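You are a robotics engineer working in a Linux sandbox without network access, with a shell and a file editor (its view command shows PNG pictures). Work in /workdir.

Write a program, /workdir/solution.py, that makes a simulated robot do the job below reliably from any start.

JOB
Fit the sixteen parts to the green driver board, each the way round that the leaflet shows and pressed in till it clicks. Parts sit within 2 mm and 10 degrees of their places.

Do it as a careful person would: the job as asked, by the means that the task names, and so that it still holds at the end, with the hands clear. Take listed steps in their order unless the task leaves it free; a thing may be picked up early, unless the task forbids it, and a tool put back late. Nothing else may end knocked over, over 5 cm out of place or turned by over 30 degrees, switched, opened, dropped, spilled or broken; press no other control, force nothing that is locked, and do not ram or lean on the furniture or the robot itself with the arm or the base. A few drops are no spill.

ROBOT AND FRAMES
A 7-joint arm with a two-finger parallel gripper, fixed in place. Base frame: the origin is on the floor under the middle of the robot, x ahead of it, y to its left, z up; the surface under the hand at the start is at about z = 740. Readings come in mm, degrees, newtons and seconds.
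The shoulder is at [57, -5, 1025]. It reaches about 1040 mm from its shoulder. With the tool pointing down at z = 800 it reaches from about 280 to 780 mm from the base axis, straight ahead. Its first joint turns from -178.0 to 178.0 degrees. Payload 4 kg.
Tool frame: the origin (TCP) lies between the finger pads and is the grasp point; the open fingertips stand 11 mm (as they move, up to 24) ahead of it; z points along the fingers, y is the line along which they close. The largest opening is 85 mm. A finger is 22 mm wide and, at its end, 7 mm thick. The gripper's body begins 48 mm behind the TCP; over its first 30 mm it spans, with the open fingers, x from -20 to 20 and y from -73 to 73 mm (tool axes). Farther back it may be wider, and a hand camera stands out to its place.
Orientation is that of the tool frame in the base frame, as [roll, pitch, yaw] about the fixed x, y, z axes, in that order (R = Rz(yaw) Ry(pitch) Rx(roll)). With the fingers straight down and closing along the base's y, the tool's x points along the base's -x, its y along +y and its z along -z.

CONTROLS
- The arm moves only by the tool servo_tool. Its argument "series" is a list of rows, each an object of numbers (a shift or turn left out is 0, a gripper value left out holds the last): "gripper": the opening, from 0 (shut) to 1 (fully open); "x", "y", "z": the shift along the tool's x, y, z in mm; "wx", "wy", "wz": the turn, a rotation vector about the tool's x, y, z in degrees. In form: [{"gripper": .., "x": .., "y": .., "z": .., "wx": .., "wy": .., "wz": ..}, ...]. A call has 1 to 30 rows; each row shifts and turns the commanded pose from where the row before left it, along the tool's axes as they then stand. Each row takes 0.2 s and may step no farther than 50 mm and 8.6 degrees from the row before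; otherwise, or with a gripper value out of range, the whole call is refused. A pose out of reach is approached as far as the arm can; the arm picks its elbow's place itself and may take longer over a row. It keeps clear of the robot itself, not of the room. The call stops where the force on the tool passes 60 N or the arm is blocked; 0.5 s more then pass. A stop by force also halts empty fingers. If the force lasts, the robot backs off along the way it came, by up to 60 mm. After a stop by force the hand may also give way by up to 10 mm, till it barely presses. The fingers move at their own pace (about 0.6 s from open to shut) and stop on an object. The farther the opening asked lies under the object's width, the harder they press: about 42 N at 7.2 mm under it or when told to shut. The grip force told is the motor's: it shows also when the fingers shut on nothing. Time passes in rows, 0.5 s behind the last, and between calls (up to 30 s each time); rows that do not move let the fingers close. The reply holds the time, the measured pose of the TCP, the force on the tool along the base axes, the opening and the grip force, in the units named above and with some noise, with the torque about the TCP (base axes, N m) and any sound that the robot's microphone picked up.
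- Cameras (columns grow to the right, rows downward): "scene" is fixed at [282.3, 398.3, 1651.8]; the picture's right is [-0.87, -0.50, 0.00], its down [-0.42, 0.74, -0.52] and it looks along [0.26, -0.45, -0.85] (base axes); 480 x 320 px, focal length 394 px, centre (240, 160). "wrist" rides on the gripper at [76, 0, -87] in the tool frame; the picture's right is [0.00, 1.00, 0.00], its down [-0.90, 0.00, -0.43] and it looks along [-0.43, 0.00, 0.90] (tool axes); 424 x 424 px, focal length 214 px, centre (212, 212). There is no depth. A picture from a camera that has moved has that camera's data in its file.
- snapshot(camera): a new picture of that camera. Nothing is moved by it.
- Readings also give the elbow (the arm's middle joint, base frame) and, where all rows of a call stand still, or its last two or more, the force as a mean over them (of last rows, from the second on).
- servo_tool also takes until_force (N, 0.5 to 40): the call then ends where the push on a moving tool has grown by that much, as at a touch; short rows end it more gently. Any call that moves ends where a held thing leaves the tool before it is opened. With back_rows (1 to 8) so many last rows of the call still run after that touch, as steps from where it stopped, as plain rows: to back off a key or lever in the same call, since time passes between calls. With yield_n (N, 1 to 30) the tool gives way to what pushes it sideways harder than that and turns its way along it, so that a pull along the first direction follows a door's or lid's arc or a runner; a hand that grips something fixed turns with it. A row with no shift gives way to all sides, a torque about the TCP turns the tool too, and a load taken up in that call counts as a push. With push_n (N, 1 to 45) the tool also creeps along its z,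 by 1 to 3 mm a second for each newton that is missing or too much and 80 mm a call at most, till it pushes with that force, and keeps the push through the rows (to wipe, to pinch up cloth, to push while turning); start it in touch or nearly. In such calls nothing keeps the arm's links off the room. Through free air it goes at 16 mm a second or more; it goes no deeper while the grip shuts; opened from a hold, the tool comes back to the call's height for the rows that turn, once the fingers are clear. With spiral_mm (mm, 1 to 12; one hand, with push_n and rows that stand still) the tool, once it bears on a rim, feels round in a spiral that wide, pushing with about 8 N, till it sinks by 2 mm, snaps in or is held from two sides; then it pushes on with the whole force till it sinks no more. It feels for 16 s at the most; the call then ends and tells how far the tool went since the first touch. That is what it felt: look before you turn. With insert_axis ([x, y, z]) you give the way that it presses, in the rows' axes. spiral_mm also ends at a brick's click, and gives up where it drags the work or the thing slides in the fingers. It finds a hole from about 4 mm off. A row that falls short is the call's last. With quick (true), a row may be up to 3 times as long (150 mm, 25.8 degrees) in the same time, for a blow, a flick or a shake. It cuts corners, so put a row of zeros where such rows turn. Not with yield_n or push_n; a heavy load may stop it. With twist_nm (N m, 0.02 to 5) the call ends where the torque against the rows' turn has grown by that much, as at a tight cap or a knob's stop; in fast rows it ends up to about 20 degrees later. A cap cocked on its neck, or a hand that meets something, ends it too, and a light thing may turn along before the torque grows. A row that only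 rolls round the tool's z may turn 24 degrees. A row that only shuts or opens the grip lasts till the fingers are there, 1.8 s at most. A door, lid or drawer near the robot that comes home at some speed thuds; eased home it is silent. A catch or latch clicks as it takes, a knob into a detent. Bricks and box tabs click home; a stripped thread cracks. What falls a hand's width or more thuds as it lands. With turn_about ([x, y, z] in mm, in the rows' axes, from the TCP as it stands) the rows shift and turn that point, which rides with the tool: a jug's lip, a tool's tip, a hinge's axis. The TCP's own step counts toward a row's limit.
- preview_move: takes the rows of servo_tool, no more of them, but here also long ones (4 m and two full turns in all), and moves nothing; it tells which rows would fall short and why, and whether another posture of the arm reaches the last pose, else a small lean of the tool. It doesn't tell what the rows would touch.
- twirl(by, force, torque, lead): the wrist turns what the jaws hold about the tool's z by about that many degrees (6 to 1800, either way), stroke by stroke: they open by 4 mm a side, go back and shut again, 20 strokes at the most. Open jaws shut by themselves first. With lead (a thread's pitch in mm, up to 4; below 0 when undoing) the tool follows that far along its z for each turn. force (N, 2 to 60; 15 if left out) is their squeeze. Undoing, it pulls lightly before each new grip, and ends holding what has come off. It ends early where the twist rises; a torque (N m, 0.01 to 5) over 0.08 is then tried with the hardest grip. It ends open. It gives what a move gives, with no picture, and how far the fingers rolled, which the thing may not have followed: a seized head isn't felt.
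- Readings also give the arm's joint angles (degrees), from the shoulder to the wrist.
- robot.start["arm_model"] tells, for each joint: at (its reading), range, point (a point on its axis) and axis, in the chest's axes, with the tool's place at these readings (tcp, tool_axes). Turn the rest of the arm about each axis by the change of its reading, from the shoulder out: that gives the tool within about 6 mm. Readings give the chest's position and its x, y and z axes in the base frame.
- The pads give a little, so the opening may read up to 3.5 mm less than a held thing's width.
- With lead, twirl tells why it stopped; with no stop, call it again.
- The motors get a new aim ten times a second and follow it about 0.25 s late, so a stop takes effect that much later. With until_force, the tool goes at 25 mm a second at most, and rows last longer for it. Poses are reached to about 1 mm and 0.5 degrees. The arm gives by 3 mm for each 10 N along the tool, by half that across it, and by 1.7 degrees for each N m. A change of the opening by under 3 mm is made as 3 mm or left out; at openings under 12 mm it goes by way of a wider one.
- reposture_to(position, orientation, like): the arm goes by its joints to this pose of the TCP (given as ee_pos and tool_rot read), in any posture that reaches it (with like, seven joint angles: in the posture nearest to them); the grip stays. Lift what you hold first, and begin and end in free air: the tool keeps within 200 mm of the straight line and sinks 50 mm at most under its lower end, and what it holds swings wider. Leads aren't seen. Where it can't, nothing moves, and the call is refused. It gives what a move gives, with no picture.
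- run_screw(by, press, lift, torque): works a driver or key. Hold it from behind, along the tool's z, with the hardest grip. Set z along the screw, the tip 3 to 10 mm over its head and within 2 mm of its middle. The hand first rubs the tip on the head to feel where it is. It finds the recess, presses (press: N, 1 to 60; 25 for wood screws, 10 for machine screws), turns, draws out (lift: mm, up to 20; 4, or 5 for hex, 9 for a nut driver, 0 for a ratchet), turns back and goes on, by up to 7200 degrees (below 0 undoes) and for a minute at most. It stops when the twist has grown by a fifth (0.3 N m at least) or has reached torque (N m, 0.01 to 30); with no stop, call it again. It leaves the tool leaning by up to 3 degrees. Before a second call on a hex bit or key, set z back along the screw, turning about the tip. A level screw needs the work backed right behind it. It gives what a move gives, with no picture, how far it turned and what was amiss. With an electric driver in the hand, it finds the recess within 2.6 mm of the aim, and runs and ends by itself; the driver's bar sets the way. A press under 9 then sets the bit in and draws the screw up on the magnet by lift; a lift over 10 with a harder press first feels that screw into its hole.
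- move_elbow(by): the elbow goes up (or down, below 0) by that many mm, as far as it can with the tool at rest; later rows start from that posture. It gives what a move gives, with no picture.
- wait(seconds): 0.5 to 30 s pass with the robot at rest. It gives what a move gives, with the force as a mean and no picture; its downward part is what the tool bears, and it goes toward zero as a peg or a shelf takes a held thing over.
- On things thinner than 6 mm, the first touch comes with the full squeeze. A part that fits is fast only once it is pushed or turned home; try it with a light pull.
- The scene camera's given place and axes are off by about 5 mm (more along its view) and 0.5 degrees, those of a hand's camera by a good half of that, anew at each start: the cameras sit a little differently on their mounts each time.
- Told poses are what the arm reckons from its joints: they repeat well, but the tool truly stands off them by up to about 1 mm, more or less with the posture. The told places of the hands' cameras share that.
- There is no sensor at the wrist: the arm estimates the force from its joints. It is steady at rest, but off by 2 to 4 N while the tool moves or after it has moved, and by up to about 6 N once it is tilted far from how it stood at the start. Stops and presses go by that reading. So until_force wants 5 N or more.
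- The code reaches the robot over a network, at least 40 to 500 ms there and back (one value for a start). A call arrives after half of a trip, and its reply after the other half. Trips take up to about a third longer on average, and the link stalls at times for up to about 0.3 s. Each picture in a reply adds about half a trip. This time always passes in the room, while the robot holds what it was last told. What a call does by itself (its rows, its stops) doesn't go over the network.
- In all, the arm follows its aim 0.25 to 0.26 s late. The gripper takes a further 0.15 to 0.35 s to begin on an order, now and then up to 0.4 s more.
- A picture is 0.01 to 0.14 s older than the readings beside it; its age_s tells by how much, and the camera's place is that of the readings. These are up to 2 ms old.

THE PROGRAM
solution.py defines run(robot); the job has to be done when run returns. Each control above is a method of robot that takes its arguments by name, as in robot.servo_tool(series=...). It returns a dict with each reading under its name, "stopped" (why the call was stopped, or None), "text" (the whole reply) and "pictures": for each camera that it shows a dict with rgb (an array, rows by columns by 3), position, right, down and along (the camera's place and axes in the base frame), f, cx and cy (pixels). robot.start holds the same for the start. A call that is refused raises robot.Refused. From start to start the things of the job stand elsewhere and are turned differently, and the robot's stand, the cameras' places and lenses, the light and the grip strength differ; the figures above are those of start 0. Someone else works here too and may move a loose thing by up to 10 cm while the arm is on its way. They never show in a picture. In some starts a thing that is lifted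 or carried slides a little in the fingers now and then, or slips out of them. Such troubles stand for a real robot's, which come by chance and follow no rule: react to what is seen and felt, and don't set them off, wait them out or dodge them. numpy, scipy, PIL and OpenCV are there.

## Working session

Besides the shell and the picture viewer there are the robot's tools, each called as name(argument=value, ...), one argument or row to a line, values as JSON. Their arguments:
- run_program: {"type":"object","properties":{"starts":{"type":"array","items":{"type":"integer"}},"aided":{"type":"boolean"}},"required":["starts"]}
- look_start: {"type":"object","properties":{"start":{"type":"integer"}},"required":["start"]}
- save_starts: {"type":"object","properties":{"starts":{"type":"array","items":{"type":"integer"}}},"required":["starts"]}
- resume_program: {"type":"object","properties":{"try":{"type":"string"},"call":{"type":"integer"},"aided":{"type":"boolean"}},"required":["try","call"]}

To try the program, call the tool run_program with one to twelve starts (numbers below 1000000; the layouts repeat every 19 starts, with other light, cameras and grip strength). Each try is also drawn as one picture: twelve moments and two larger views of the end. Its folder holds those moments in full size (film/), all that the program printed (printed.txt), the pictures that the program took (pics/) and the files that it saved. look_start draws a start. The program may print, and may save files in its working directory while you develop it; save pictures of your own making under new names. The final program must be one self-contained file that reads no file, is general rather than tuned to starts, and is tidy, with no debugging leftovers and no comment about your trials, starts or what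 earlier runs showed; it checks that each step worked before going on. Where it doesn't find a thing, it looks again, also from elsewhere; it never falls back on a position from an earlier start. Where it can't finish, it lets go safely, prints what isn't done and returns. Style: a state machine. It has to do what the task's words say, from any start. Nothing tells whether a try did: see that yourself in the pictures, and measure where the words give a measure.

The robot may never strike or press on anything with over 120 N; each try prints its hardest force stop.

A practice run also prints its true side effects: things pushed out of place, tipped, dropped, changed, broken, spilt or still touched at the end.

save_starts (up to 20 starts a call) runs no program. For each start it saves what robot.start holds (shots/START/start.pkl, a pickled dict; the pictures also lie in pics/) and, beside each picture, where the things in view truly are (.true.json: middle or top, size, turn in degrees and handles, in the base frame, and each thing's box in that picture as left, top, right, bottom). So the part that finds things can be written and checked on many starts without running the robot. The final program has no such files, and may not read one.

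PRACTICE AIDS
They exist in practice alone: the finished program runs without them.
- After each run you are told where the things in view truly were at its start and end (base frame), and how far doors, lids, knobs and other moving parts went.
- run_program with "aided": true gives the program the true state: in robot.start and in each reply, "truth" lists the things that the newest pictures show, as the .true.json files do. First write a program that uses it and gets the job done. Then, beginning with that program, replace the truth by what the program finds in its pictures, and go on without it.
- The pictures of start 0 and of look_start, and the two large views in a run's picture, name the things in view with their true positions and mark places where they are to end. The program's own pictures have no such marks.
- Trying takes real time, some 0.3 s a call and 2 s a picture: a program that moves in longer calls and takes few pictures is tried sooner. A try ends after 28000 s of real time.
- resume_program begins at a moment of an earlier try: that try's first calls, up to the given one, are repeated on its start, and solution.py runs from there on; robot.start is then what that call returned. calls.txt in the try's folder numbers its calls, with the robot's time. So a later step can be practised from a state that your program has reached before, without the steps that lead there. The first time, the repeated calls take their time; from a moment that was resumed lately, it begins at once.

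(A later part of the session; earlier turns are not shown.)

```bash
cd /workdir && cat src/g_parts.py; sed -n 150,165p src/j_job.py
```

```text
# --------------------------------------------------------------------------- finding the parts

TONE_LOW, TONE_STEP, TONE_BINS = np.float32([2.6, -1.4, -1.8]), np.float32([0.1, 0.05, 0.05]), (32, 64, 64)
RANDOM = np.random.default_rng(0)
LW, GW, TRIM = 0.7, 0.6, 0.4


def tone_bins(tone):
    cell = np.clip(((tone - TONE_LOW) / TONE_STEP).astype("i4"), 0, np.subtract(TONE_BINS, 1))
    return (cell[..., 0] * TONE_BINS[1] + cell[..., 1]) * TONE_BINS[2] + cell[..., 2]


def tone_counts(bins, sigma):
    counts = np.bincount(bins.ravel(), minlength=math.prod(TONE_BINS)).astype("f4")
    return ndimage.gaussian_filter(counts.reshape(TONE_BINS), sigma, truncate=3).ravel()


@functools.cache
def tone_spread(colour, count=60000):
    """How often a colour shows in each tone: under shade, glare, colour cast and blur with its neighbours."""
    rng = np.random.default_rng(0)
    lit = colour * np.exp(rng.normal(-0.03, 0.3, (count, 1)) + rng.normal(0, 0.045, (count, 3)))
    glare = rng.uniform(0, 1, (count, 1)) * rng.choice([20, 130, 220], (count, 1), p=[0.67, 0.25, 0.08])
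    rgb = (lit ** 2.2 + glare ** 2.2) ** (1 / 2.2)
    share = rng.uniform(0, 0.4, (count, 1)) * (rng.random((count, 1)) < 0.25)
    rgb += share * (rng.uniform(20, 200, (count, 1)) * np.exp(rng.normal(0, 0.15, (count, 3))) - rgb)
    return tone_counts(tone_bins(tones(np.clip(rgb + rng.normal(0, 2, (count, 3)), 0, 255))), (0.8, 1.2, 1.2)) / count


def plain_areas(view, pixels):
    """The pixels of smooth areas that are larger than any part."""
    tone = blur(tones(view.rgb), 1)
    slope = sum(cv2.Sobel(tone, cv2.CV_32F, dx, dy, ksize=1, scale=0.5) ** 2 for dx, dy in ((1, 0), (0, 1))).sum(2)
    smooth = slope < max(0.03 ** 2, 5 * np.median(slope))
    _, labels = cv2.connectedComponents(cv2.erode(smooth.astype("u1"), np.ones((3, 3), "u1")), connectivity=4)
    depth = (view.camera.t[2] - TRAY) / np.maximum(-view.rays(pixels)[..., 2], 0.3)
    areas = np.bincount(labels.ravel(), ((depth / view.f) ** 2).ravel())
    return grow((labels > 0) & (areas > 1800)[labels], 1)


def surroundings(tone, region, plain):
    """For each pixel: the tone of the nearest plain ground, how far that can be trusted, and how much brighter than usual it shows."""
    core = ~grow(~plain, 3) & np.isin(region, (0, 2, 3))
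    if not core.any():
        return tone, 0, 0
    distance, nearest = ndimage.distance_transform_edt(~core, return_indices=True)
    local = (blur(tone * core[..., None], 4) / (blur(core.astype("f4"), 4)[..., None] + 1e-6))[tuple(nearest)]
    trust = np.clip(2 - distance / 30, 0, 1).astype("f4") * (region == region[tuple(nearest)])
    usual = np.where((region == 0) & (local[..., 1] - local[..., 2] > 0.36), tones(WOOD)[0], tones([colours[0] for colours in REGION_COLOURS])[region, 0])
    return local, trust, trust * np.clip(local[..., 0] - usual, -0.5, 0.7)


MAT, WOOD, CLOTH = (98, 98, 98), (200, 160, 108), (45, 120, 175)
REGION_COLOURS = [[MAT, WOOD], [MAT, WOOD, CLOTH], [(160, 176, 188)], [(230, 168, 172)], [(95, 96, 100), COLOURS["black"]], [(60, 116, 74)],
                  [(200, 190, 160), (120, 114, 98), (70, 68, 62)]]


class Evidence:
    """For each pixel of a view and each material, the log odds that it shows that material rather than what should be there.

    The ground falls into regions: open table, the rest of the room, tray, foam, the board's base, its green top and the label.
    The odds are kept as levels of one byte.
    """

    ZERO, SCALE = 128, 50

    def __init__(self, view, ground, board, bodies):
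        self.view, whole = view, (0, 0, *view.size)
        tone = tones(view.rgb)
        bins = tone_bins(tone)
        pixels = np.dstack(np.meshgrid(*(np.arange(n) + 0.5 for n in view.size)))
        region = np.where(ground.is_open(view.on_level(pixels, TABLE + 5)) & (view.rays(pixels)[..., 2] < 0), 0, 1)
        for shape, pose, numbers in ((TRAY_SHAPE, ground.tray, (2, 3)), (LABEL_SHAPE, ground.tray, (6, 6)), (BOARD_SHAPE, board, (4, 5))):
            label = shape.draw(view, pose, whole)[0]
            region = np.where(label < 0, region, np.where(label < FACES, *numbers))
        known, nearest = np.full(bins.shape, -1), np.full(bins.shape, np.inf, "f4")
        for shape, pose in bodies:
            if window := shape.window(view, pose, 1):
                crop = np.s_[window[1]:window[3], window[0]:window[2]]
                label, depth = shape.draw(view, pose, window)
                known[crop] = np.where(depth < nearest[crop], shape.material[label], known[crop])
                nearest[crop] = np.minimum(nearest[crop], depth)
        self.blind = grow(np.isfinite(view.fingers), 2)
        plain = plain_areas(view, pixels) & ~self.blind
        expected = 0
        for number, colours in enumerate(REGION_COLOURS):
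            chosen = bins[(region == number) & ~self.blind & (known < 0) & (plain | (number in (1, 4, 5)))]
            spread = np.mean([tone_spread(colour) for colour in colours], 0)
            if len(chosen) > 200:
                spread = 0.1 * spread + 0.9 * (tone_counts(chosen, (1.2, 0.8, 0.8)) + 1500 * spread) / (len(chosen) + 1500)
            expected = expected + blur((region == number).astype("f4"), 2) * spread[bins]
        local, trust, gain = surroundings(tone, region, plain)
        deviation = (tone - local) / np.float32([0.11, 0.05, 0.05])
        expected = expected + LW * trust * (0.058 * np.exp(-(deviation ** 2).sum(2) / 2) - expected)
        dimmed = tone_bins(tone - np.multiply.outer(gain, X.astype("f4")))
        likely = np.array([(1 - GW) * tone_spread(colour)[bins] + GW * tone_spread(colour)[dimmed] for colour in COLOURS.values()])
        for number in np.unique(known[known >= 0]):
            expected = np.maximum(expected, 1.5 * likely[number] * grow(known == number, 1))
        anything = likely.mean(0) + 1e-9
        odds = np.log((0.87 * likely + (0.03 * anything + 0.1 * expected)) / (0.9 * expected + 0.1 * anything))
        odds = np.minimum(odds, np.where(plain, np.float32(0), np.float32(2.3)))
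        odds[:, self.blind] = 0
        odds[:, [0, -1]] = odds[:, :, [0, -1]] = 0
        self.levels, self.softened = (odds * self.SCALE + (self.ZERO + 0.5)).astype("u1"), {}

    def soft(self, sigma):
        if sigma not in self.softened:
            self.softened[sigma] = np.array([blur(levels, sigma) for levels in self.levels])
        return self.softened[sigma]

    @classmethod
    def odds(cls, levels):
        return (levels - np.float32(cls.ZERO)) / cls.SCALE


def sphere(count):
    z, bearing = 1 - (2 * np.arange(count) + 1) / count, np.arange(count) * math.pi * (3 - math.sqrt(5))
    return np.c_[np.sqrt(1 - z * z) * np.cos(bearing), np.sqrt(1 - z * z) * np.sin(bearing), z]


SIGHT_LINES = sphere(200)


@functools.cache
def skin(kind, count=360):
    """For each line of sight: points on the part's visible surface, their materials and the area that they cover."""
    shape, points, materials, areas = SHAPES[kind], [], [], []
    for line in SIGHT_LINES:
        lens = Lens(Pose(swing(Z, -line), shape.middle + 300 * line), 300 * 28 / shape.radius, (56, 56))
        label, depth = shape.draw(lens, Pose(), (0, 0, 56, 56))
        rows, columns = np.nonzero(label >= 0)
        chosen = (np.arange(count) * 0.618034 % 1 * len(rows)).astype(int)
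        areas.append(len(rows) * (shape.radius / 28) ** 2)
        rows, columns = rows[chosen], columns[chosen]
        points.append(lens.camera.t + lens.rays(np.c_[columns, rows] + 0.5) * depth[rows, columns, None] - shape.middle)
        materials.append(shape.material[label[rows, columns]])
    return np.array(points, "f4").transpose(0, 2, 1), np.array(materials, "i4"), np.array(areas)


def support(kind, evidences, axes, middles, sigma, count):
    """The log odds, times mm^2 and as a mean over the views, for the part with these axes and middles."""
    points, materials, areas = skin(kind)
    totals = []
    for evidence in evidences:
        view = evidence.view
        line = (np.einsum("nij,ni->nj", axes, view.camera.t - middles) @ SIGHT_LINES.T).argmax(1)
        q = (view.camera.R.T @ axes).astype("f4") @ points[line, :, :count] + ((middles - view.camera.t) @ view.camera.R).astype("f4")[..., None]
        scale = np.float32(view.f) / np.maximum(q[:, 2], 1)
        u, v = (np.clip((q[:, i] * scale + np.float32(view.centre[i])).astype("i4"), 0, view.size[i] - 1) for i in (0, 1))
        levels = evidence.soft(sigma).take((materials[line, :count] * view.size[1] + v) * view.size[0] + u)
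        totals.append(evidence.odds(levels.mean(1)) * areas[line])
    return np.average(np.sort(totals, 0), 0, [TRIM] + [1] * (len(totals) - 1))


@functools.cache
def rests(kind):
    """The directions, in the part's frame, that can point down while it rests on a level ground."""
    shape, downs = SHAPES[kind], []
    for plane in sorted(shape.hull.equations, key=lambda e: -(e[:3] @ shape.middle + e[3])):
        foot = shape.middle - (plane[:3] @ shape.middle + plane[3]) * plane[:3]
        if (shape.hull.equations @ np.append(foot, 1)).max() < 0.6 and all(angle_between(plane[:3], d) > 30 for d in downs):
            downs.append(plane[:3])
    return np.array(downs)


CUBE_TURNS = Rotation.create_group("O").as_matrix()


def strain(kind, axes, middles, relief):
    """The share of their support that poses lose by floating, sinking in or not resting on a face."""
    if relief is None:
        return np.zeros(len(axes))
    shape = SHAPES[kind]
    tips = (shape.tips - shape.middle) @ axes.transpose(0, 2, 1) + middles[:, None]
    floor = relief.under(tips)
    level = np.ptp(floor, axis=1) < 1
    gap = np.abs((tips[..., 2] - floor).min(1))
    lean = np.degrees(np.arccos(np.minimum(-axes[:, 2] @ rests(kind).T, 1).max(1)))
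    if kind == "capacitor":
        lean = np.minimum(lean, np.degrees(np.arcsin(np.minimum(np.abs(axes[:, 2, 2]), 1))))
    return np.where(level, 0.02, 0.008) * np.clip(gap - 0.7, 0, 5) + np.where(level, 0.008, 0.001) * np.clip(lean - 1, 0, 15)


def climb(kind, evidences, relief, axes, middles, stages):
    """Random hill climbing on many poses at once. Gives the distinct ones, the best first, with their scores."""
    for parents, shift, angle, sigma, count in stages:
        axes, middles = axes[:parents], middles[:parents]
        for _ in range(2):
            children = 5 + 150 // len(axes)
            noise = RANDOM.normal(size=(len(axes), children, 6)) * (np.arange(children) > 0)[:, None]
            noise[:, ::2, 2:5] *= 0.2
            tried_axes = Rotation.from_rotvec(noise[..., 3:].reshape(-1, 3) * angle, degrees=True).as_matrix() @ np.repeat(axes, children, 0)
            tried_middles = (middles[:, None] + noise[..., :3] * shift).reshape(-1, 3)
            scores = support(kind, evidences, tried_axes, tried_middles, sigma, count)
            scores -= np.abs(scores) * strain(kind, tried_axes, tried_middles, relief)
            best = scores.reshape(-1, children).argmax(1) + children * np.arange(len(axes))
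            best = best[np.argsort(-scores[best])]
            axes, middles, scores = tried_axes[best], tried_middles[best], scores[best]
        likeness = np.max([np.einsum("aij,bij->ab", axes, axes @ twin) for twin in twins(kind)], 0)
        alike = np.triu(likeness > 1 + 2 * math.cos(math.radians(14)), 1).any(0)
        axes, middles, scores = axes[~alike], middles[~alike], scores[~alike]
    return axes, middles, scores


def settled(kind, axes, middles, relief):
    """The middles at which parts with these axes touch the relief."""
    tips = (SHAPES[kind].tips - SHAPES[kind].middle) @ axes.transpose(0, 2, 1) + middles[:, None]
    return middles - np.clip(relief.clearance(tips), -30, 30)[:, None] * Z


def search(kind, evidences, place, relief):
    """Likely axes and middles of this kind of part near a place, the best first, with their scores."""
    axes = np.array([turn(yaw * Z) @ swing(down, -Z) for down in rests(kind) for yaw in range(0, 360, 24)])
    middles = settled(kind, axes, np.tile(place, (len(axes), 1)), relief)
    return climb(kind, evidences, relief, axes, middles, ((200, 4, 6, 2.5, 40), (50, 3, 9, 2.5, 55), (24, 2, 8, 1.2, 89), (12, 1.2, 5, 1.2, 89)))


def locate(kind, evidences, axes, middles, relief, others):
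    """Tries the best poses of a search every way round and fits them to the views. Gives sightings, the best first."""
    shape, views = SHAPES[kind], [evidence.view for evidence in evidences]
    turns = [turn(roll * Z) @ flip for roll in range(0, 360, 30) for flip in (np.eye(3), turn(180 * X))] if kind == "capacitor" else CUBE_TURNS
    turned, places = (axes[:2, None] @ turns).reshape(-1, 3, 3), np.repeat(middles[:2], len(turns), 0)
    axes, middles = np.vstack([axes, turned]), np.vstack([middles, (places + settled(kind, turned, places, relief)) / 2])
    axes, middles, scores = climb(kind, evidences, relief, axes, middles, ((99, 1.2, 4, 1.2, 89), (28, 0.8, 4, 0.6, 144), (20, 0.4, 2, 0.6, 144)))
    poses = [Pose(R, t - R @ shape.middle) for R, t, score in zip(axes, middles, scores) if score >= scores[0] - 0.2 * abs(scores[0])]

    def fitted(poses, softs, known=()):
        sightings = sorted([*known, *(Sighting(kind, *refine(kind, views, pose, others, softs), evidences, relief) for pose in poses)], key=lambda s: -s.rating)
        return [s for i, s in enumerate(sightings) if not any(s.matches(other) for other in sightings[:i])]

    sightings = fitted(poses[:10], (1.6, 1.1, 0.8))
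    for _ in range(2):
        best = sightings[0]
        flips = [best.pose @ Pose(turn(180 * axis), shape.middle) @ Pose(t=-shape.middle) for axis in (X, Y, Z)]
        sightings = fitted(flips, (1.6, 1.1, 0.8), sightings)
        if sightings[0].matches(best):
            break
    return fitted([s.pose for s in sightings[:3]], (1.4, 1.0, 0.8, 0.7, 0.7))


class Sighting:
    """A part as the pictures show it: its pose, how well that is known and how well it fits."""

    def __init__(self, kind, pose, information, misfit, evidences, relief):
        self.kind, self.pose, self.information, self.misfit = kind, pose, information, misfit
        self.shape, self.middle, self.views = SHAPES[kind], pose @ SHAPES[kind].middle, [e.view for e in evidences]
        self.support = float(support(kind, evidences, pose.R[None], self.middle[None], 0.6, 360)[0])
        self.rating = self.support * (1 - strain(kind, pose.R[None], self.middle[None], relief)[0] / 2) * (0.2 / (misfit + 0.03)) ** 0.25

    def stands_out(self):
        """The share of the part's pixels whose colours are rare in its surroundings."""
        shares = [0.0]
        for view in self.views:
            if window := self.shape.window(view, self.pose, 9):
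                crop = np.s_[window[1]:window[3], window[0]:window[2]]
                body, clear = self.shape.draw(view, self.pose, window)[0] >= 0, np.isinf(view.fingers[crop])
                tone = tones(blur(view.rgb[crop], 0.7)) / np.float32([0.14, 0.07, 0.07])
                inner, outer = (tone[mask & clear][::3] for mask in (body, grow(body, 8) & ~grow(body, 3)))
                if min(len(inner), len(outer)) > 10:
                    shares.append(((spatial.distance.cdist(inner, outer) < 1).mean(1) < 0.04).mean())
        return sum(shares) / max(len(shares) - 1, 1)

    def is_real(self):
        return self.support > 0.1 * skin(self.kind)[2].mean() and self.stands_out() > 0.42

    def overlaps(self, other):
        return any((a.shape.hull.equations @ np.append(a.pose.inv() @ b.middle, 1)).max() < 2 for a, b in ((self, other), (other, self)))

    def matches(self, other, angle=14):
        return min(self.pose.angle_to(other.pose @ Pose(twin)) for twin in twins(self.kind)) < angle


def refine(kind, views, pose, others=(), softs=(1.6, 1.2, 0.9, 0.7, 0.7), prior=None, wary=False):
    """Fits the part's faces to the views. Gives the pose, its information matrix and the misfit.

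    prior is a pose and its information matrix, for twists about that pose's origin.
    """
    for soft in softs:
        matrix, vector, misfits = np.diag([0.3] * 3 + [60.0] * 3), np.zeros(6), []
        if prior:
            matrix = matrix + prior[1]
            vector += prior[1] @ twist_to(pose, prior[0])
        for view in views:
            if patch := patch_of(view, SHAPES[kind], pose, others, soft, stiffness=1 + 3 * soft ** 2):
                a, b = patch.equations(wary)
                matrix, vector = matrix + a, vector + b
                misfits.append(patch.misfit)
        pose = pose.nudged(np.linalg.solve(matrix, vector))
    return pose, matrix, float(np.mean(misfits or [9]))


def lead(sightings):
    """By what share the best sighting beats the next one that lies another way round."""
    best = sightings[0]
    return 1 - max([s.rating for s in sightings if not s.matches(best, 25)] + [0]) / max(best.rating, 1)


def in_hand(kind, view, hold, others, jarred):
    """How a part that was gripped at hold sits between the pads now. It may have slid down, or have been jarred by a push."""
    tool, pose = view.tool, view.tool @ hold
    shift, angle = (0.6, 4) if jarred else (0.3, 1.2)
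    spread = np.linalg.inv(information(tool @ Pose(t=(0, 0, pad_tip(view.gap) - 4)), pose.t, (shift, 0.3, shift), (1, angle, 1)))
    sliding = np.r_[1.2 * (Z - tool.R[2, 1] * tool.R[:, 1]), 0, 0, 0]
    rolling = lever(pose @ SHAPES[kind].middle, pose.t) @ np.r_[0, 0, 0, pose.R[:, 2]] * 0.15 * (kind == "capacitor")
    prior = (pose, np.linalg.inv(spread + np.outer(sliding, sliding) + np.outer(rolling, rolling)))
    return tool.inv() @ refine(kind, [view], pose, others, (1.6, 1.2, 0.9, 0.7, 0.7, 0.7), prior, wary=True)[0]


@functools.cache
def main_materials(kind):
    shares = np.bincount(skin(kind)[1].ravel()) / skin(kind)[1].size
    return np.nonzero(shares > 0.1)[0]


def showing(evidences, place, count):
    """The nearest views that show this place."""
    found = []
    for evidence in evidences:
        uv, depth = evidence.view.project(place)
        if depth > 40 and ((uv > 8) & (uv + 8 < evidence.view.size)).all() and not evidence.blind[int(uv[1]), int(uv[0])]:
            found.append((np.linalg.norm(place - evidence.view.camera.t), evidence))
    return [evidence for _, evidence in sorted(found, key=lambda f: f[0])[:count]]


def spot_parts(evidences, wanted, ground, relief, is_new):
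    """Rough sightings of the wanted kinds of part (a count for each) that are not yet explained in the views."""
    field = np.dstack([FIELD, relief.under(FIELD) + 6])
    projections = [evidence.view.project(field) for evidence in evidences]
    weights = [sample((~e.blind).astype("f4"), uv) * (depth > 40) * (200 / np.maximum(depth, 150)) ** 3 for e, (uv, depth) in zip(evidences, projections)]
    options = []
    for kind, count in wanted.items():
        odds = sum(weight * sample(blur(e.odds(e.levels[main_materials(kind)].max(0)), 2.5), uv) for e, (uv, _), weight in zip(evidences, projections, weights))
        odds = np.where(ground.open & (sum(weights) > 0.05), odds / (sum(weights) + 0.05), -9).astype("f4")
        peaks = np.argwhere((odds == cv2.dilate(odds, np.ones((7, 7), "u1"))) & (odds > -0.7))
        for cell in sorted(map(tuple, peaks), key=lambda cell: -odds[cell])[:count + 5]:
            if near := showing(evidences, field[cell], 3):
                axes, middles, _ = search(kind, near, field[cell], relief)
                options.append(Sighting(kind, Pose(axes[0], middles[0] - axes[0] @ SHAPES[kind].middle), None, 0.17, near, relief))
    found = []
    for option in sorted(options, key=lambda s: -s.support):
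        room = sum(s.kind == option.kind for s in found) < wanted[option.kind]
        if room and is_new(option) and not any(map(option.overlaps, found)) and option.is_real():
            found.append(option)
    return found
        return self.inspect

    def doubt(self):
        """How much chance is let into the plans, so that what has failed is not done again the same way."""
        return min(1.5 * self.tries["failures", self.socket], 6)

    def failed(self, state):
        self.tries["failures", self.socket] += 1
        return state

    def seek(self):
        """Looks for a part that is not where it was: first around its last place, then all over the table."""
        self.searches += 1
        if self.last_place is not None:
            places = [self.last_place + turn(bearing * Z) @ X * 45 for bearing in (0, 120, 240)]
            views, self.last_place = self.look_around(places, 190), None
```

```bash
cd /workdir && cat src/i_grasp.py; cat src/f_ground.py
```

```text
# --------------------------------------------------------------------------- choosing grasps

BARRIER = 3.0
REGRASP = 6.0
WIDE, NARROW = 5.0, 2.5

# The closing axis, the box between the two faces that the pads can bear on, and a cost.
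FUSE_GRIPS = [(0, Solid("", 9.4, 2, (6.1, 19)), 0), (1, Solid("", 9.4, 2.2, (8, 19)), 1)]
GRIPS = {
    "controller": [(1, Solid("", 18.6, 9, (6, 10.1)), 0), (0, Solid("", (-23.8, 21.7), 4, (8.4, 12.5)), 3)],
    "chip": [(1, Solid("", 16.7, 8.2, (0, 6.8)), 0), (0, Solid("", 17.8, 6.9, (6, 10.2)), 1.5)],
    "capacitor": [(1, Solid("", 0.5, 7.8, (6, 29.6)), 0)],
    "power module": [(1, Solid("", 18.6, 10.15, (6, 10.3)), 0), (0, Solid("", 21.15, 10, (8.5, 10.3)), 3)],
    "driver": [(0, Solid("", 7.55, 9.9, (6, 10.2)), 0), (1, Solid("", 7.5, 10.05, (6, 10.2)), 0.6)],
    "plug": [(0, Solid("", 7.8, (-7.35, 5.3), (6.1, 19.7)), 0), (1, Solid("", 7.8, (-7.35, 5.3), (6.1, 19.7)), 0.2),
             (2, Solid("", 6.8, 3.8, (0, 20)), 0.5)],
    "relay": [(1, Solid("", 14.2, 6.25, (6.2, 31.7)), 0), (0, Solid("", 14.2, 6.25, (6.2, 31.7)), 0.5), (2, Solid("", 11, 4, (0, 31.7)), 2)],
    "yellow fuse": FUSE_GRIPS,
    "red fuse": FUSE_GRIPS,
}
MODULE_TOPS = {"controller": (0, 0, 11.2), "chip": (0, 0, 10.3), "power module": (0, 0, 17), "driver": (0, 2.5, 20.6)}


def weight_middle(kind):
    solids = SHAPES[kind].solids
    volumes = [np.prod(s.hi - s.lo) * (1 if s.form == "box" and not s.pins else 0.6) for s in solids]
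    return np.average([(s.lo + s.hi) / 2 for s in solids], 0, volumes)


@functools.cache
def stands(kind):
    """The poses in which a part stays when it is set down on the plane z = 0, each with a cost for being shaky."""
    shape, middle, found = SHAPES[kind], weight_middle(kind), []
    if kind == "capacitor":
        downs = [(turn(roll * Z) @ X, 20) for roll in range(0, 360, 15)] + [(Z, 20)]
    else:
        downs = []
        for down in shape.hull.equations[:, :3]:
            heights = (shape.tips - middle) @ down
            feet = ((shape.tips - middle) @ swing(down, -Z).T)[heights > heights.max() - 0.25, :2]
            margin = -spatial.ConvexHull(feet, qhull_options="QJ").equations[:, 2].max()
            downs.append((down, math.degrees(math.atan2(margin, heights.max()))))
    for down, steadiness in sorted(downs, key=lambda d: -d[1]):
        if steadiness > 3 and all(angle_between(down, -pose.R[2]) > 12 for pose, _ in found):
            axes = swing(down, -Z)
            found.append((Pose(axes, [*-(axes @ middle)[:2], -(shape.tips @ axes[2]).min()]), 2 * max(12 / steadiness - 1, 0)))
    return found


class Grasps:
    """Many ways to hold one kind of part: tool axes and origins in the part's frame, widths and costs."""

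    def __init__(self, kind):
        groups = []
        for (axis, faces, cost), roll in itertools.product(GRIPS[kind], range(0, 180, 15) if kind == "capacitor" else [0]):
            size, centre, rolled = faces.hi - faces.lo, (faces.hi + faces.lo) / 2, turn(roll * Z)
            spots = np.stack(np.meshgrid(*(np.linspace(-s / 2, s / 2, 1 if i == axis else 2 + int(s / 1.5)) * (i != axis) for i, s in enumerate(size))), -1).reshape(-1, 3)
            pitch = 0.8 if np.delete(size, axis).min() < 7 and kind != "capacitor" else 2.2
            across, back = (grid.ravel() for grid in np.meshgrid(np.arange(-15, 16, 3.0), np.arange(-8, 14, pitch)))
            for angle, side in itertools.product(np.arange(0, 360, 7.5), (0, 180)):
                axes = np.roll(np.eye(3), 1 - axis, 1) @ turn(angle * Y) @ turn(side * Z)
                inset = np.minimum(11 - np.abs(spots @ axes[:, 0] + across[:, None]), back[:, None] - spots @ axes[:, 2])
                bearing = np.clip(inset - 0.5, 1e-6, 1)
                bearing /= bearing.sum(1, keepdims=True)
                contact, depth = bearing @ spots, inset.max(1)
                spread = np.sqrt(np.maximum(bearing @ (spots ** 2).sum(1) - (contact ** 2).sum(1), 0))
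                costs = cost + 5 / (spread + 1) + 4 / np.clip(depth, 1, 8) + 0.12 * np.linalg.norm(np.delete(contact + centre, axis, 1)[:, :-1], axis=1)
                costs += 0.04 * np.linalg.norm(contact + centre - weight_middle(kind), axis=1)
                origins = centre - np.outer(across, axes[:, 0]) - np.outer(pad_tip(size[axis]) - back, axes[:, 2])
                good = (depth > 2.2) & (costs < costs.min() + 3)
                groups.append((np.tile(rolled @ axes, (good.sum(), 1, 1)), origins[good] @ rolled.T, np.full(good.sum(), size[axis].round(1)),
                               costs[good], np.full(good.sum(), len(groups))))
        self.axes, self.origins, self.widths, self.costs, self.families = (np.concatenate(column) for column in zip(*groups))
        self.on_level = np.array([self.handling(pose, None, WIDE) for pose, _ in stands(kind)], "f4")

    def handling(self, pose, obstacles, slack, chosen=slice(None), **options):
        return handling(pose.R @ self.axes[chosen], pose @ self.origins[chosen], self.widths[chosen], obstacles, slack, **options)


grasps_of = functools.cache(Grasps)


def handling(axes, origins, widths, obstacles, slack, thorough=True, lift=40):
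    """The costs of tool poses at which the fingers open or shut; inf where the hand has no room or cannot reach.

    Without obstacles the ground is the plane z = 0, anywhere within reach.
    """
    tilt, slope = np.degrees(np.arccos(np.clip(-axes[:, 2, 2], -1, 1))), np.degrees(np.arcsin(np.minimum(np.abs(axes[:, 2, 1]), 1)))
    costs = np.where((tilt < 63) & (slope < 46), (tilt / 36) ** 2 + (slope / 24) ** 2, np.inf)
    if obstacles:
        live = np.isfinite(costs)
        costs[live] += 0.5 * np.maximum(*(awkwardness(axes[live], origins[live] + height * Z) for height in (0, lift)))
    passes = (True, False) if obstacles and thorough else (True,)
    for width, sparse in itertools.product(np.unique(widths), passes):
        live = np.nonzero(np.isfinite(costs) & (widths == width))[0]
        fingers, rest = hand_points(width, slack, sparse)
        if obstacles:
            gap, room, elbow_room = (obstacles.room(relief, points, axes[live], origins[live]) for relief, points in (
                (obstacles.fine, fingers), (obstacles.coarse, rest), (obstacles.coarse, hand_points(width, slack, True)[0])))
        else:
            gap, room = ((axes[live, 2] @ points.T).min(1) + origins[live, 2] for points in (fingers, rest))
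            elbow_room = gap
        costs[live[(gap < -0.8) | (room < 5)]] = np.inf
        if sparse == passes[-1]:
            costs[live] += 0.35 * np.maximum(2.2 - gap, 0) ** 2 + (np.maximum(16 - room, 0) / 8) ** 2 + 0.25 * np.clip(-elbow_room, 0, 3)
    return costs


def entry_pose(socket, twin):
    """The pose on the board down to which the fingers bring a part."""
    return Pose(twin, socket.mouth.t - Z * (BARRIER if socket.kind in MODULE_TOPS else 6))


class Plan:
    """What each grasp still costs until the part is in the socket, setting it down to change the grasp where that helps."""

    def __init__(self, socket, board, obstacles):
        self.socket, self.kind, self.board, self.grasps = socket, socket.kind, board, grasps_of(socket.kind)
        grasps, shaky = self.grasps, np.array([cost for _, cost in stands(self.kind)])
        self.after = finish = np.min([grasps.handling(board @ entry_pose(socket, twin), obstacles, 0, lift=30) for twin in twins(self.kind)], 0)
        for _ in range(3):
            self.from_stand = REGRASP + shaky + (grasps.on_level + (grasps.costs + self.after)).min(1)
            self.after = np.minimum(finish, (grasps.on_level + self.from_stand[:, None]).min(0))

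    def first_grasp(self, pose, obstacles, doubt):
        """The best grasp on a part at this pose, as (cost, tool pose in the part's frame, width, slack), or None."""
        grasps, options = self.grasps, []
        prospect = grasps.costs + self.after + doubt * RANDOM.random(grasps.families.max() + 1)[grasps.families]
        for slack, extra in ((WIDE, 0), (NARROW, 1.5)):
            costs = prospect + extra + grasps.handling(pose, obstacles, slack, thorough=False)
            for chosen in np.array_split(np.argsort(costs)[:np.isfinite(costs).sum()], 12):
                if len(chosen) and (not options or costs[chosen[0]] < min(option[0] for option in options)):
                    exact = prospect[chosen] + extra + grasps.handling(pose, obstacles, slack, chosen)
                    best = chosen[exact.argmin()]
                    options.append((exact.min(), Pose(grasps.axes[best], grasps.origins[best]), grasps.widths[best], slack))
        return min((option for option in options if np.isfinite(option[0])), key=lambda option: option[0], default=None)

    def entry(self, hold, width, obstacles):
        """The cost and the twin with which a part that sits at hold in the tool goes into the socket."""
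        tools = [self.board @ entry_pose(self.socket, twin) @ hold.inv() for twin in twins(self.kind)]
        costs = handling(np.array([t.R for t in tools]), np.array([t.t + 1.5 * Z for t in tools]), np.full(len(tools), width), obstacles, 0, lift=25)
        return costs.min(), twins(self.kind)[costs.argmin()]

    def staging(self, hold, width, spots, obstacles, doubt):
        """The cost and the pose at which to set down a held part for a better grasp."""
        grasps, tool, options = self.grasps, hold.inv(), [(math.inf, None)]
        poses = [pose for pose, _ in stands(self.kind)]
        costs = self.from_stand + doubt * RANDOM.random(len(poses)) + handling(
            np.array([p.R @ tool.R for p in poses]), np.array([p @ tool.t + 1.5 * Z for p in poses]), np.full(len(poses), width), None, WIDE)
        for stand in np.argsort(costs)[:min(3, np.isfinite(costs).sum())]:
            places = [Pose(turn(yaw * Z), spot) @ poses[stand] for spot in spots for yaw in range(0, 360, 15)]
            axes, origins = np.array([p.R for p in places]), np.array([p.t for p in places])
            total = handling(axes @ tool.R, origins + axes @ tool.t + 1.5 * Z, np.full(len(places), width), obstacles, WIDE)
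            prospect = grasps.on_level[stand] + grasps.costs + self.after
            order = np.argsort(prospect)[:np.isfinite(prospect).sum()]
            nexts = order[np.sort(np.unique(grasps.families[order], return_index=True)[1])[:10]]
            total += np.min([grasps.costs[g] + self.after[g] + handling(axes @ grasps.axes[g], origins + axes @ grasps.origins[g], np.full(
                len(places), grasps.widths[g]), obstacles, WIDE, thorough=False) for g in nexts], 0)
            total += REGRASP + stands(self.kind)[stand][1] + np.repeat(np.linspace(0, 0.6, len(spots)), 24) + doubt * RANDOM.random(len(places))
            options.append((total.min(), places[total.argmin()]))
        return min(options, key=lambda option: option[0])


def rough_grasp(part, obstacles, doubt):
    """A level squeeze across the part as it lies, good enough to move it: (cost, tool pose in its frame, width, slack) or None."""
    points, middle = part.pose @ lattice(part.shape.solids, 2.5), part.pose @ weight_middle(part.kind)
    options = []
    for yaw in range(0, 360, 15):
        closing = pointing_down(yaw)[:, 1]
        extents = [np.ptp(points @ turn(skewed * Z) @ closing) for skewed in (0, -12, 12)]
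        width, centre = 2.0 * math.ceil(extents[0] / 2), (points @ closing).min() + extents[0] / 2
        axes = np.repeat([pointing_down(yaw) @ turn(lean * Y) for lean in range(-50, 51, 10)], 9, 0)
        tips = middle + (centre - middle @ closing) * closing + axes[:, :, 0] * np.tile(np.arange(-12, 13, 3), 11)[:, None]
        origins = tips + axes[:, :, 2] * (5 - pad_tip(width))
        origins[:, 2] += np.maximum(0.4 - obstacles.room(obstacles.fine, hand_points(width, NARROW)[0], axes, origins), 0)
        local = (points - origins[:, None]) @ axes
        inset = np.minimum(11 - np.abs(local[..., 0]), pad_tip(width) - local[..., 2])
        depth = np.minimum(*(np.where(side * local[..., 1] > width / 4, inset, -9).max(1) for side in (1, -1)))
        share = np.clip(inset, 0, 1).mean(1)
        costs = np.where(depth > 1.8, 8 / np.clip(depth, 1, 8) + 3 * (1 - share) + 12 * (extents[0] / min(extents) - 1) + width / 15, np.inf)
        live = np.isfinite(costs)
        costs[live] += handling(axes[live], origins[live], np.full(live.sum(), width), obstacles, NARROW)
        best = costs.argmin()
        options.append((costs[best] + doubt * RANDOM.random(), part.pose.inv() @ Pose(axes[best], origins[best]), width, NARROW))
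    return min((option for option in options if np.isfinite(option[0])), key=lambda option: option[0], default=None)


def free_spots(ground, obstacles, near, count=8):
    """Level places with room around them and in easy reach, the best first."""
    heights = obstacles.exact.under(FIELD).astype("f4")
    disc = cv2.getStructuringElement(cv2.MORPH_ELLIPSE, (17, 17))
    around = cv2.dilate(heights, cv2.getStructuringElement(cv2.MORPH_ELLIPSE, (45, 45))) - heights
    level = (cv2.dilate(heights, disc) - cv2.erode(heights, disc) < 1) & (heights < FOAM + 1) & ~grow(~ground.open, 18)
    costs = np.abs(np.linalg.norm(FIELD - SHOULDER[:2], axis=2) - 490) / 50 + np.linalg.norm(FIELD - near[:2], axis=2) / 250 + np.minimum(around, 35) / 20
    costs, spots = np.where(level, costs, np.inf), []
    while len(spots) < count and np.isfinite(costs.min()):
        cell = np.unravel_index(costs.argmin(), costs.shape)
        spots.append(np.array([*FIELD[cell], heights[cell]]))
        costs[np.linalg.norm(FIELD - FIELD[cell], axis=2) < 60] = np.inf
    return spots


def setting_down(tool, points, spots, width, obstacles):
    """A tool pose, turned only about the vertical, that sets a held part with these points down on one of the spots."""
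    lowest = (np.vstack([points, hand_points(width, WIDE, True)[0]]) @ tool.R[2]).min()
    axes = np.array([turn(yaw * Z) @ tool.R for _ in spots for yaw in range(0, 360, 15)])
    origins = np.repeat(spots, 24, 0) - (axes @ points.mean(0)) * (1, 1, 0) - lowest * Z
    costs = handling(axes, origins + Z, np.full(len(axes), width), obstacles, WIDE) + np.repeat(np.linspace(0, 1, len(spots)), 24)
    best = (costs - np.einsum("nij,ij->n", axes, tool.R) / 4).argmin()
    return Pose(axes[best], origins[best])


def poking(point, obstacles, near):
    """The pose, near these axes if it can be, at which the shut fingertips bear on a point from above; None if there is none."""
    leans = [0 * Z] + [leaning(angle, bearing_of(point) + side) for angle in (10, 20, 30, 42) for side in (0, 45, -45)]
    axes = np.array([pointing_down(yaw_and_lean(near)[0] + yaw, lean) for lean in leans for yaw in range(0, 360, 15)])
    lowest = np.c_[np.clip(axes[:, 2, :2] * -10, -1, 1) * (11, 7), np.full(len(axes), pad_tip(0))]
    origins = point - np.einsum("nij,nj->ni", axes, lowest)
    costs = handling(axes, origins, np.zeros(len(axes)), obstacles, 0, lift=25) + 12 * (1 + axes[:, 2, 2]) - np.einsum("nij,ij->n", axes, near) / 4
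    return Pose(axes[costs.argmin()], origins[costs.argmin()]) if np.isfinite(costs.min()) else None


def dragging(part, ground, obstacles, doubt):
    """A level shift that takes the part to more open ground without running it into anything."""
    points, options = part.pose @ lattice(part.shape.solids, 4), [(math.inf, None)]
    ring = np.array([turn(bearing * Z) @ X * radius for bearing in range(0, 360, 20) for radius in (14, 22, 30)])
    for bearing, length in itertools.product(range(0, 360, 20), (20, 35, 55)):
        shift = turn(bearing * Z) @ X * length
        place = part.middle + shift
        path = points + np.linspace(0.1, 1, 10)[:, None, None] * shift
        if obstacles.exact.clearance(path).min() > -2 and ground.is_open(place + ring * 1.5).all():
            crowding = np.clip(obstacles.exact.under(place + ring) - obstacles.exact.under(path[-1]).min(), 0, 6).mean()
            options.append((crowding + max(np.linalg.norm(place[:2]) - 650, 0) / 40 + length / 80 + doubt * RANDOM.random() / 3, shift))
    return min(options, key=lambda option: option[0])[1]


def viewpoint(place, obstacles, start, earlier, distance):
    """A tool pose from which the camera sees a place from a new side, at least this far off and not far from start."""
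    leans = [0 * Z] + [leaning(angle, bearing_of(place)) for angle in (15, 30, 42)]
    turns = np.array([pointing_down(yaw, lean) for lean in leans for yaw in np.arange(0, 360, 30) + RANDOM.uniform(0, 30)] + [start.R])
    lines = np.array([CAMERA_IN_TOOL.R @ unit(np.array([u, v, 1])) for u in (0, -0.45, 0.45) for v in (-0.15, -0.4, -0.62)])
    axes, rays = np.repeat(turns, len(lines), 0), (turns @ lines.T).transpose(0, 2, 1).reshape(-1, 3)
    axes, rays = axes[rays[:, 2] < -0.62], rays[rays[:, 2] < -0.62]
    points = np.vstack(hand_points(OPEN, 0, True))
    lowest = ((points - CAMERA_IN_TOOL.t) @ axes[:, 2].T).min(0)
    lengths = np.maximum((max(BOARD_TOP + 22, place[2] + 25) - lowest - place[2]) / -rays[:, 2], distance)
    axes, rays, lengths = np.tile(axes, (2, 1, 1)), np.tile(rays, (2, 1)), np.r_[lengths, lengths + 25]
    origins = place - rays * lengths[:, None] - axes @ CAMERA_IN_TOOL.t
    costs = lengths / 50 + 0.4 * awkwardness(axes, origins + 15 * Z) + np.linalg.norm(origins - start.t, axis=1) / 400
    costs += np.arccos(np.clip((np.einsum("nij,ij->n", axes, start.R) - 1) / 2, -1, 1)) / 3
    costs += 4 * (obstacles.exact.clearance(place - rays[:, None] * np.arange(20, 110, 3)[:, None]) < 6)
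    for view in earlier:
        costs += 3 * np.exp(-(np.degrees(np.arccos(np.clip(rays @ unit(place - view.camera.t), -1, 1))) / 40) ** 2)
    for best in np.argsort(costs)[:np.isfinite(costs).sum()]:
        pose = Pose(axes[best], origins[best])
        if obstacles.coarse.clearance(pose @ np.vstack(hand_points(OPEN, 0))) > 12:
            return pose
    return None
# --------------------------------------------------------------------------- the ground that the parts lie on
#
# The tray's and the leaflet's frames lie on the table, with x away from the robot.

PADS = [((-111, 112.5), (160, 324.5)), ((-74.5, 112.5), (-320, -160))]
HOLDERS = [((80, 92), (-299, -281)), ((14.5, 26.5), (-292, -268)), ((-45.5, -33.5), (-292, -268))]
TRAY_SHAPE = Shape([Solid("white", 150, 350, (0, TRAY - TABLE)), *[Solid("red", x, y, (0, FOAM - TABLE)) for x, y in PADS],
                    *[Solid("red", x, y, (0, FOAM + 7 - TABLE)) for x, y in HOLDERS]])
LABEL_SHAPE = Shape([Solid("white", (-144, -124), (239, 339), (0, TRAY - TABLE))])
LEAFLET_SHAPE = Shape([Solid("white", (0, 20), 216, (0, 300))])
LEAFLET_LEAN = 29
TABLE_TOP = ((-350, 330), (-620, 600))


def is_pink(tone):
    return (tone[..., 1] > 0.08) & (tone[..., 2] > -0.14)


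def is_pale(tone):
    return (tone[..., 0] > 4.85) & (tone[..., 2] > -0.2)


def is_cloth(tone):
    return (tone[..., 1] - tone[..., 2] < -0.36) & (tone[..., 2] > 0)


def find_tray(views):
    """The tray's pose, from its two pink pads; None if they are not in the views."""
    boxes = [(weight, np.mean(x), np.mean(y), np.ptp(x) / 2 + rim, np.ptp(y) / 2 + rim) for x, y in PADS for weight, rim in ((2, 0), (-1, 16))]
    place, yaw, score = best_match(from_above(views, FOAM, is_pink), boxes, range(-12, 13, 2), 360)
    if score < 0.4:
        return None
    steps = np.linspace(0.05, 0.95, 14)[:, None]
    rims = [np.array([[x[i], y[j], FOAM - TABLE] for i, j in ((0, 0), (1, 0), (1, 1), (0, 1), (0, 0))]) for x, y in PADS]
    points = np.array([a + steps * (b - a) for rim in rims for a, b in zip(rim, rim[1:])])
    outward = np.array([np.cross(unit(side[1] - side[0]), Z) for side in points])[:, None]
    reds = [tones(blur(view.rgb, 0.7))[..., :2].sum(2) for view in views]

    def frame(p):
        return Pose(turn(p[2] / 5 * Z), (*p[:2], TABLE))

    def dullness(p, reach):
        total = 0
        for view, red in zip(views, reds):
            inner, outer = (view.project(frame(p) @ (points + side * reach * outward))[0] for side in (-1, 1))
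            shown = np.minimum(*(sample(np.isinf(view.fingers).astype("f4"), uv) for uv in (inner, outer))) > 0.99
            total -= np.clip(sample(red, inner) - sample(red, outer), 0, 0.3)[shown].sum()
        return total

    best = np.array([*place, 5 * yaw])
    for reach in (5, 1.5):
        best = optimize.minimize(dullness, best, (reach,), "Nelder-Mead", options={
            "initial_simplex": best + reach * np.vstack([np.zeros(3), np.eye(3)]), "xatol": 0.15, "fatol": 1}).x
    return frame(best)


def find_leaflet(views, tray):
    """The pose of the leaflet that leans behind the tray; None if it is not in the views."""
    pale = from_above(views, TABLE, is_pale)
    pale[(FIELD - tray.t[:2]) @ tray.R[:2, 0] < TRAY_SHAPE.hi[0] + 10] = 0
    place, yaw, score = best_match(pale, [(2, 10, 0, 10, 210), (-1, 2, 0, 18, 240)], range(-16, 17), 260)
    return Pose(turn(yaw * Z) @ turn(LEAFLET_LEAN * Y), (*place, TABLE)) if score > 0.4 else None


class Relief:
    """The height of everything on the table, on a grid of 1 mm."""

    ORIGIN, SIZE = FIELD[0, 0].astype(int), tuple(int(n * CELL) for n in FIELD.shape[:2])

    def __init__(self, heights):
        self.heights = heights

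    def with_bodies(self, bodies):
        heights = self.heights.copy()
        for shape, pose in bodies:
            points, middle, distance = pose @ shape.tips, pose @ shape.middle, 100 * shape.radius
            lo = np.maximum(points.min(0)[:2].astype(int) - 1 - self.ORIGIN, 0)
            hi = np.minimum(points.max(0)[:2].astype(int) + 2 - self.ORIGIN, self.SIZE)
            if (hi > lo).all():
                lens = Lens(Pose(np.c_[Y, X, -Z], middle + distance * Z), distance, self.SIZE)
                lens.centre = (middle[:2] - self.ORIGIN + 0.5)[::-1]
                area = heights[lo[0]:hi[0], lo[1]:hi[1]]
                np.maximum(area, middle[2] + distance - shape.draw(lens, pose, (*lo[::-1], *hi[::-1]))[1], out=area)
        return Relief(heights)

    def widened(self, margin):
        return Relief(cv2.dilate(self.heights, cv2.getStructuringElement(cv2.MORPH_ELLIPSE, (2 * margin + 1,) * 2)))

    def under(self, points):
        cell = np.clip(np.rint(points[..., :2]).astype(int) - self.ORIGIN, 0, np.subtract(self.SIZE, 1))
        return self.heights[cell[..., 0], cell[..., 1]]

    def clearance(self, points):
        """How far the lowest of these points (along the last axis but one) is above the relief."""
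        return (points[..., 2] - self.under(points)).min(-1)


class Ground:
    """What stands fixed on the table: the tray, the leaflet and the cloth."""

    def __init__(self, views, tray, leaflet):
        self.tray, self.leaflet = tray, leaflet
        local = (FIELD - tray.t[:2]) @ tray.R[:2, :2]
        cloth = (from_above(views, TABLE + 8, is_cloth) > 0.4) & (np.abs(local) > TRAY_SHAPE.hi[:2] + 12).any(2)
        cloth = cv2.morphologyEx(cloth.astype("u1"), cv2.MORPH_OPEN, np.ones((7, 7), "u1"))
        for outline in cv2.findContours(grow(cloth, 3).astype("u1"), cv2.RETR_EXTERNAL, cv2.CHAIN_APPROX_SIMPLE)[0]:
            cv2.fillConvexPoly(cloth, cv2.convexHull(outline), 1)
        cloth = cloth > 0
        behind = (FIELD - leaflet.t[:2]) @ np.c_[unit(leaflet.R[:2, 0]), leaflet.R[:2, 1]]
        on_table = np.all([(lo < local[..., i]) & (local[..., i] < hi) for i, (lo, hi) in enumerate(TABLE_TOP)], 0)
        self.open = on_table & ~cloth & ~((behind[..., 0] > 0) & (np.abs(behind[..., 1]) < LEAFLET_SHAPE.hi[1]))
        heights = np.where(local[..., 1] > TABLE_TOP[1][1], 2000, np.where(cloth, TABLE + 25, TABLE)).astype("f4")
        relief = Relief(np.kron(heights, np.ones((int(CELL),) * 2, "f4")))
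        self.relief = relief.with_bodies([(TRAY_SHAPE, tray), (LEAFLET_SHAPE, leaflet)])

    def is_open(self, points):
        """Whether a part could lie at these places."""
        cell = np.rint((points[..., :2] - FIELD[0, 0]) / CELL).astype(int)
        inside = ((cell >= 0) & (cell < FIELD.shape[:2])).all(-1)
        return inside & self.open[cell[..., 0] * inside, cell[..., 1] * inside]
```

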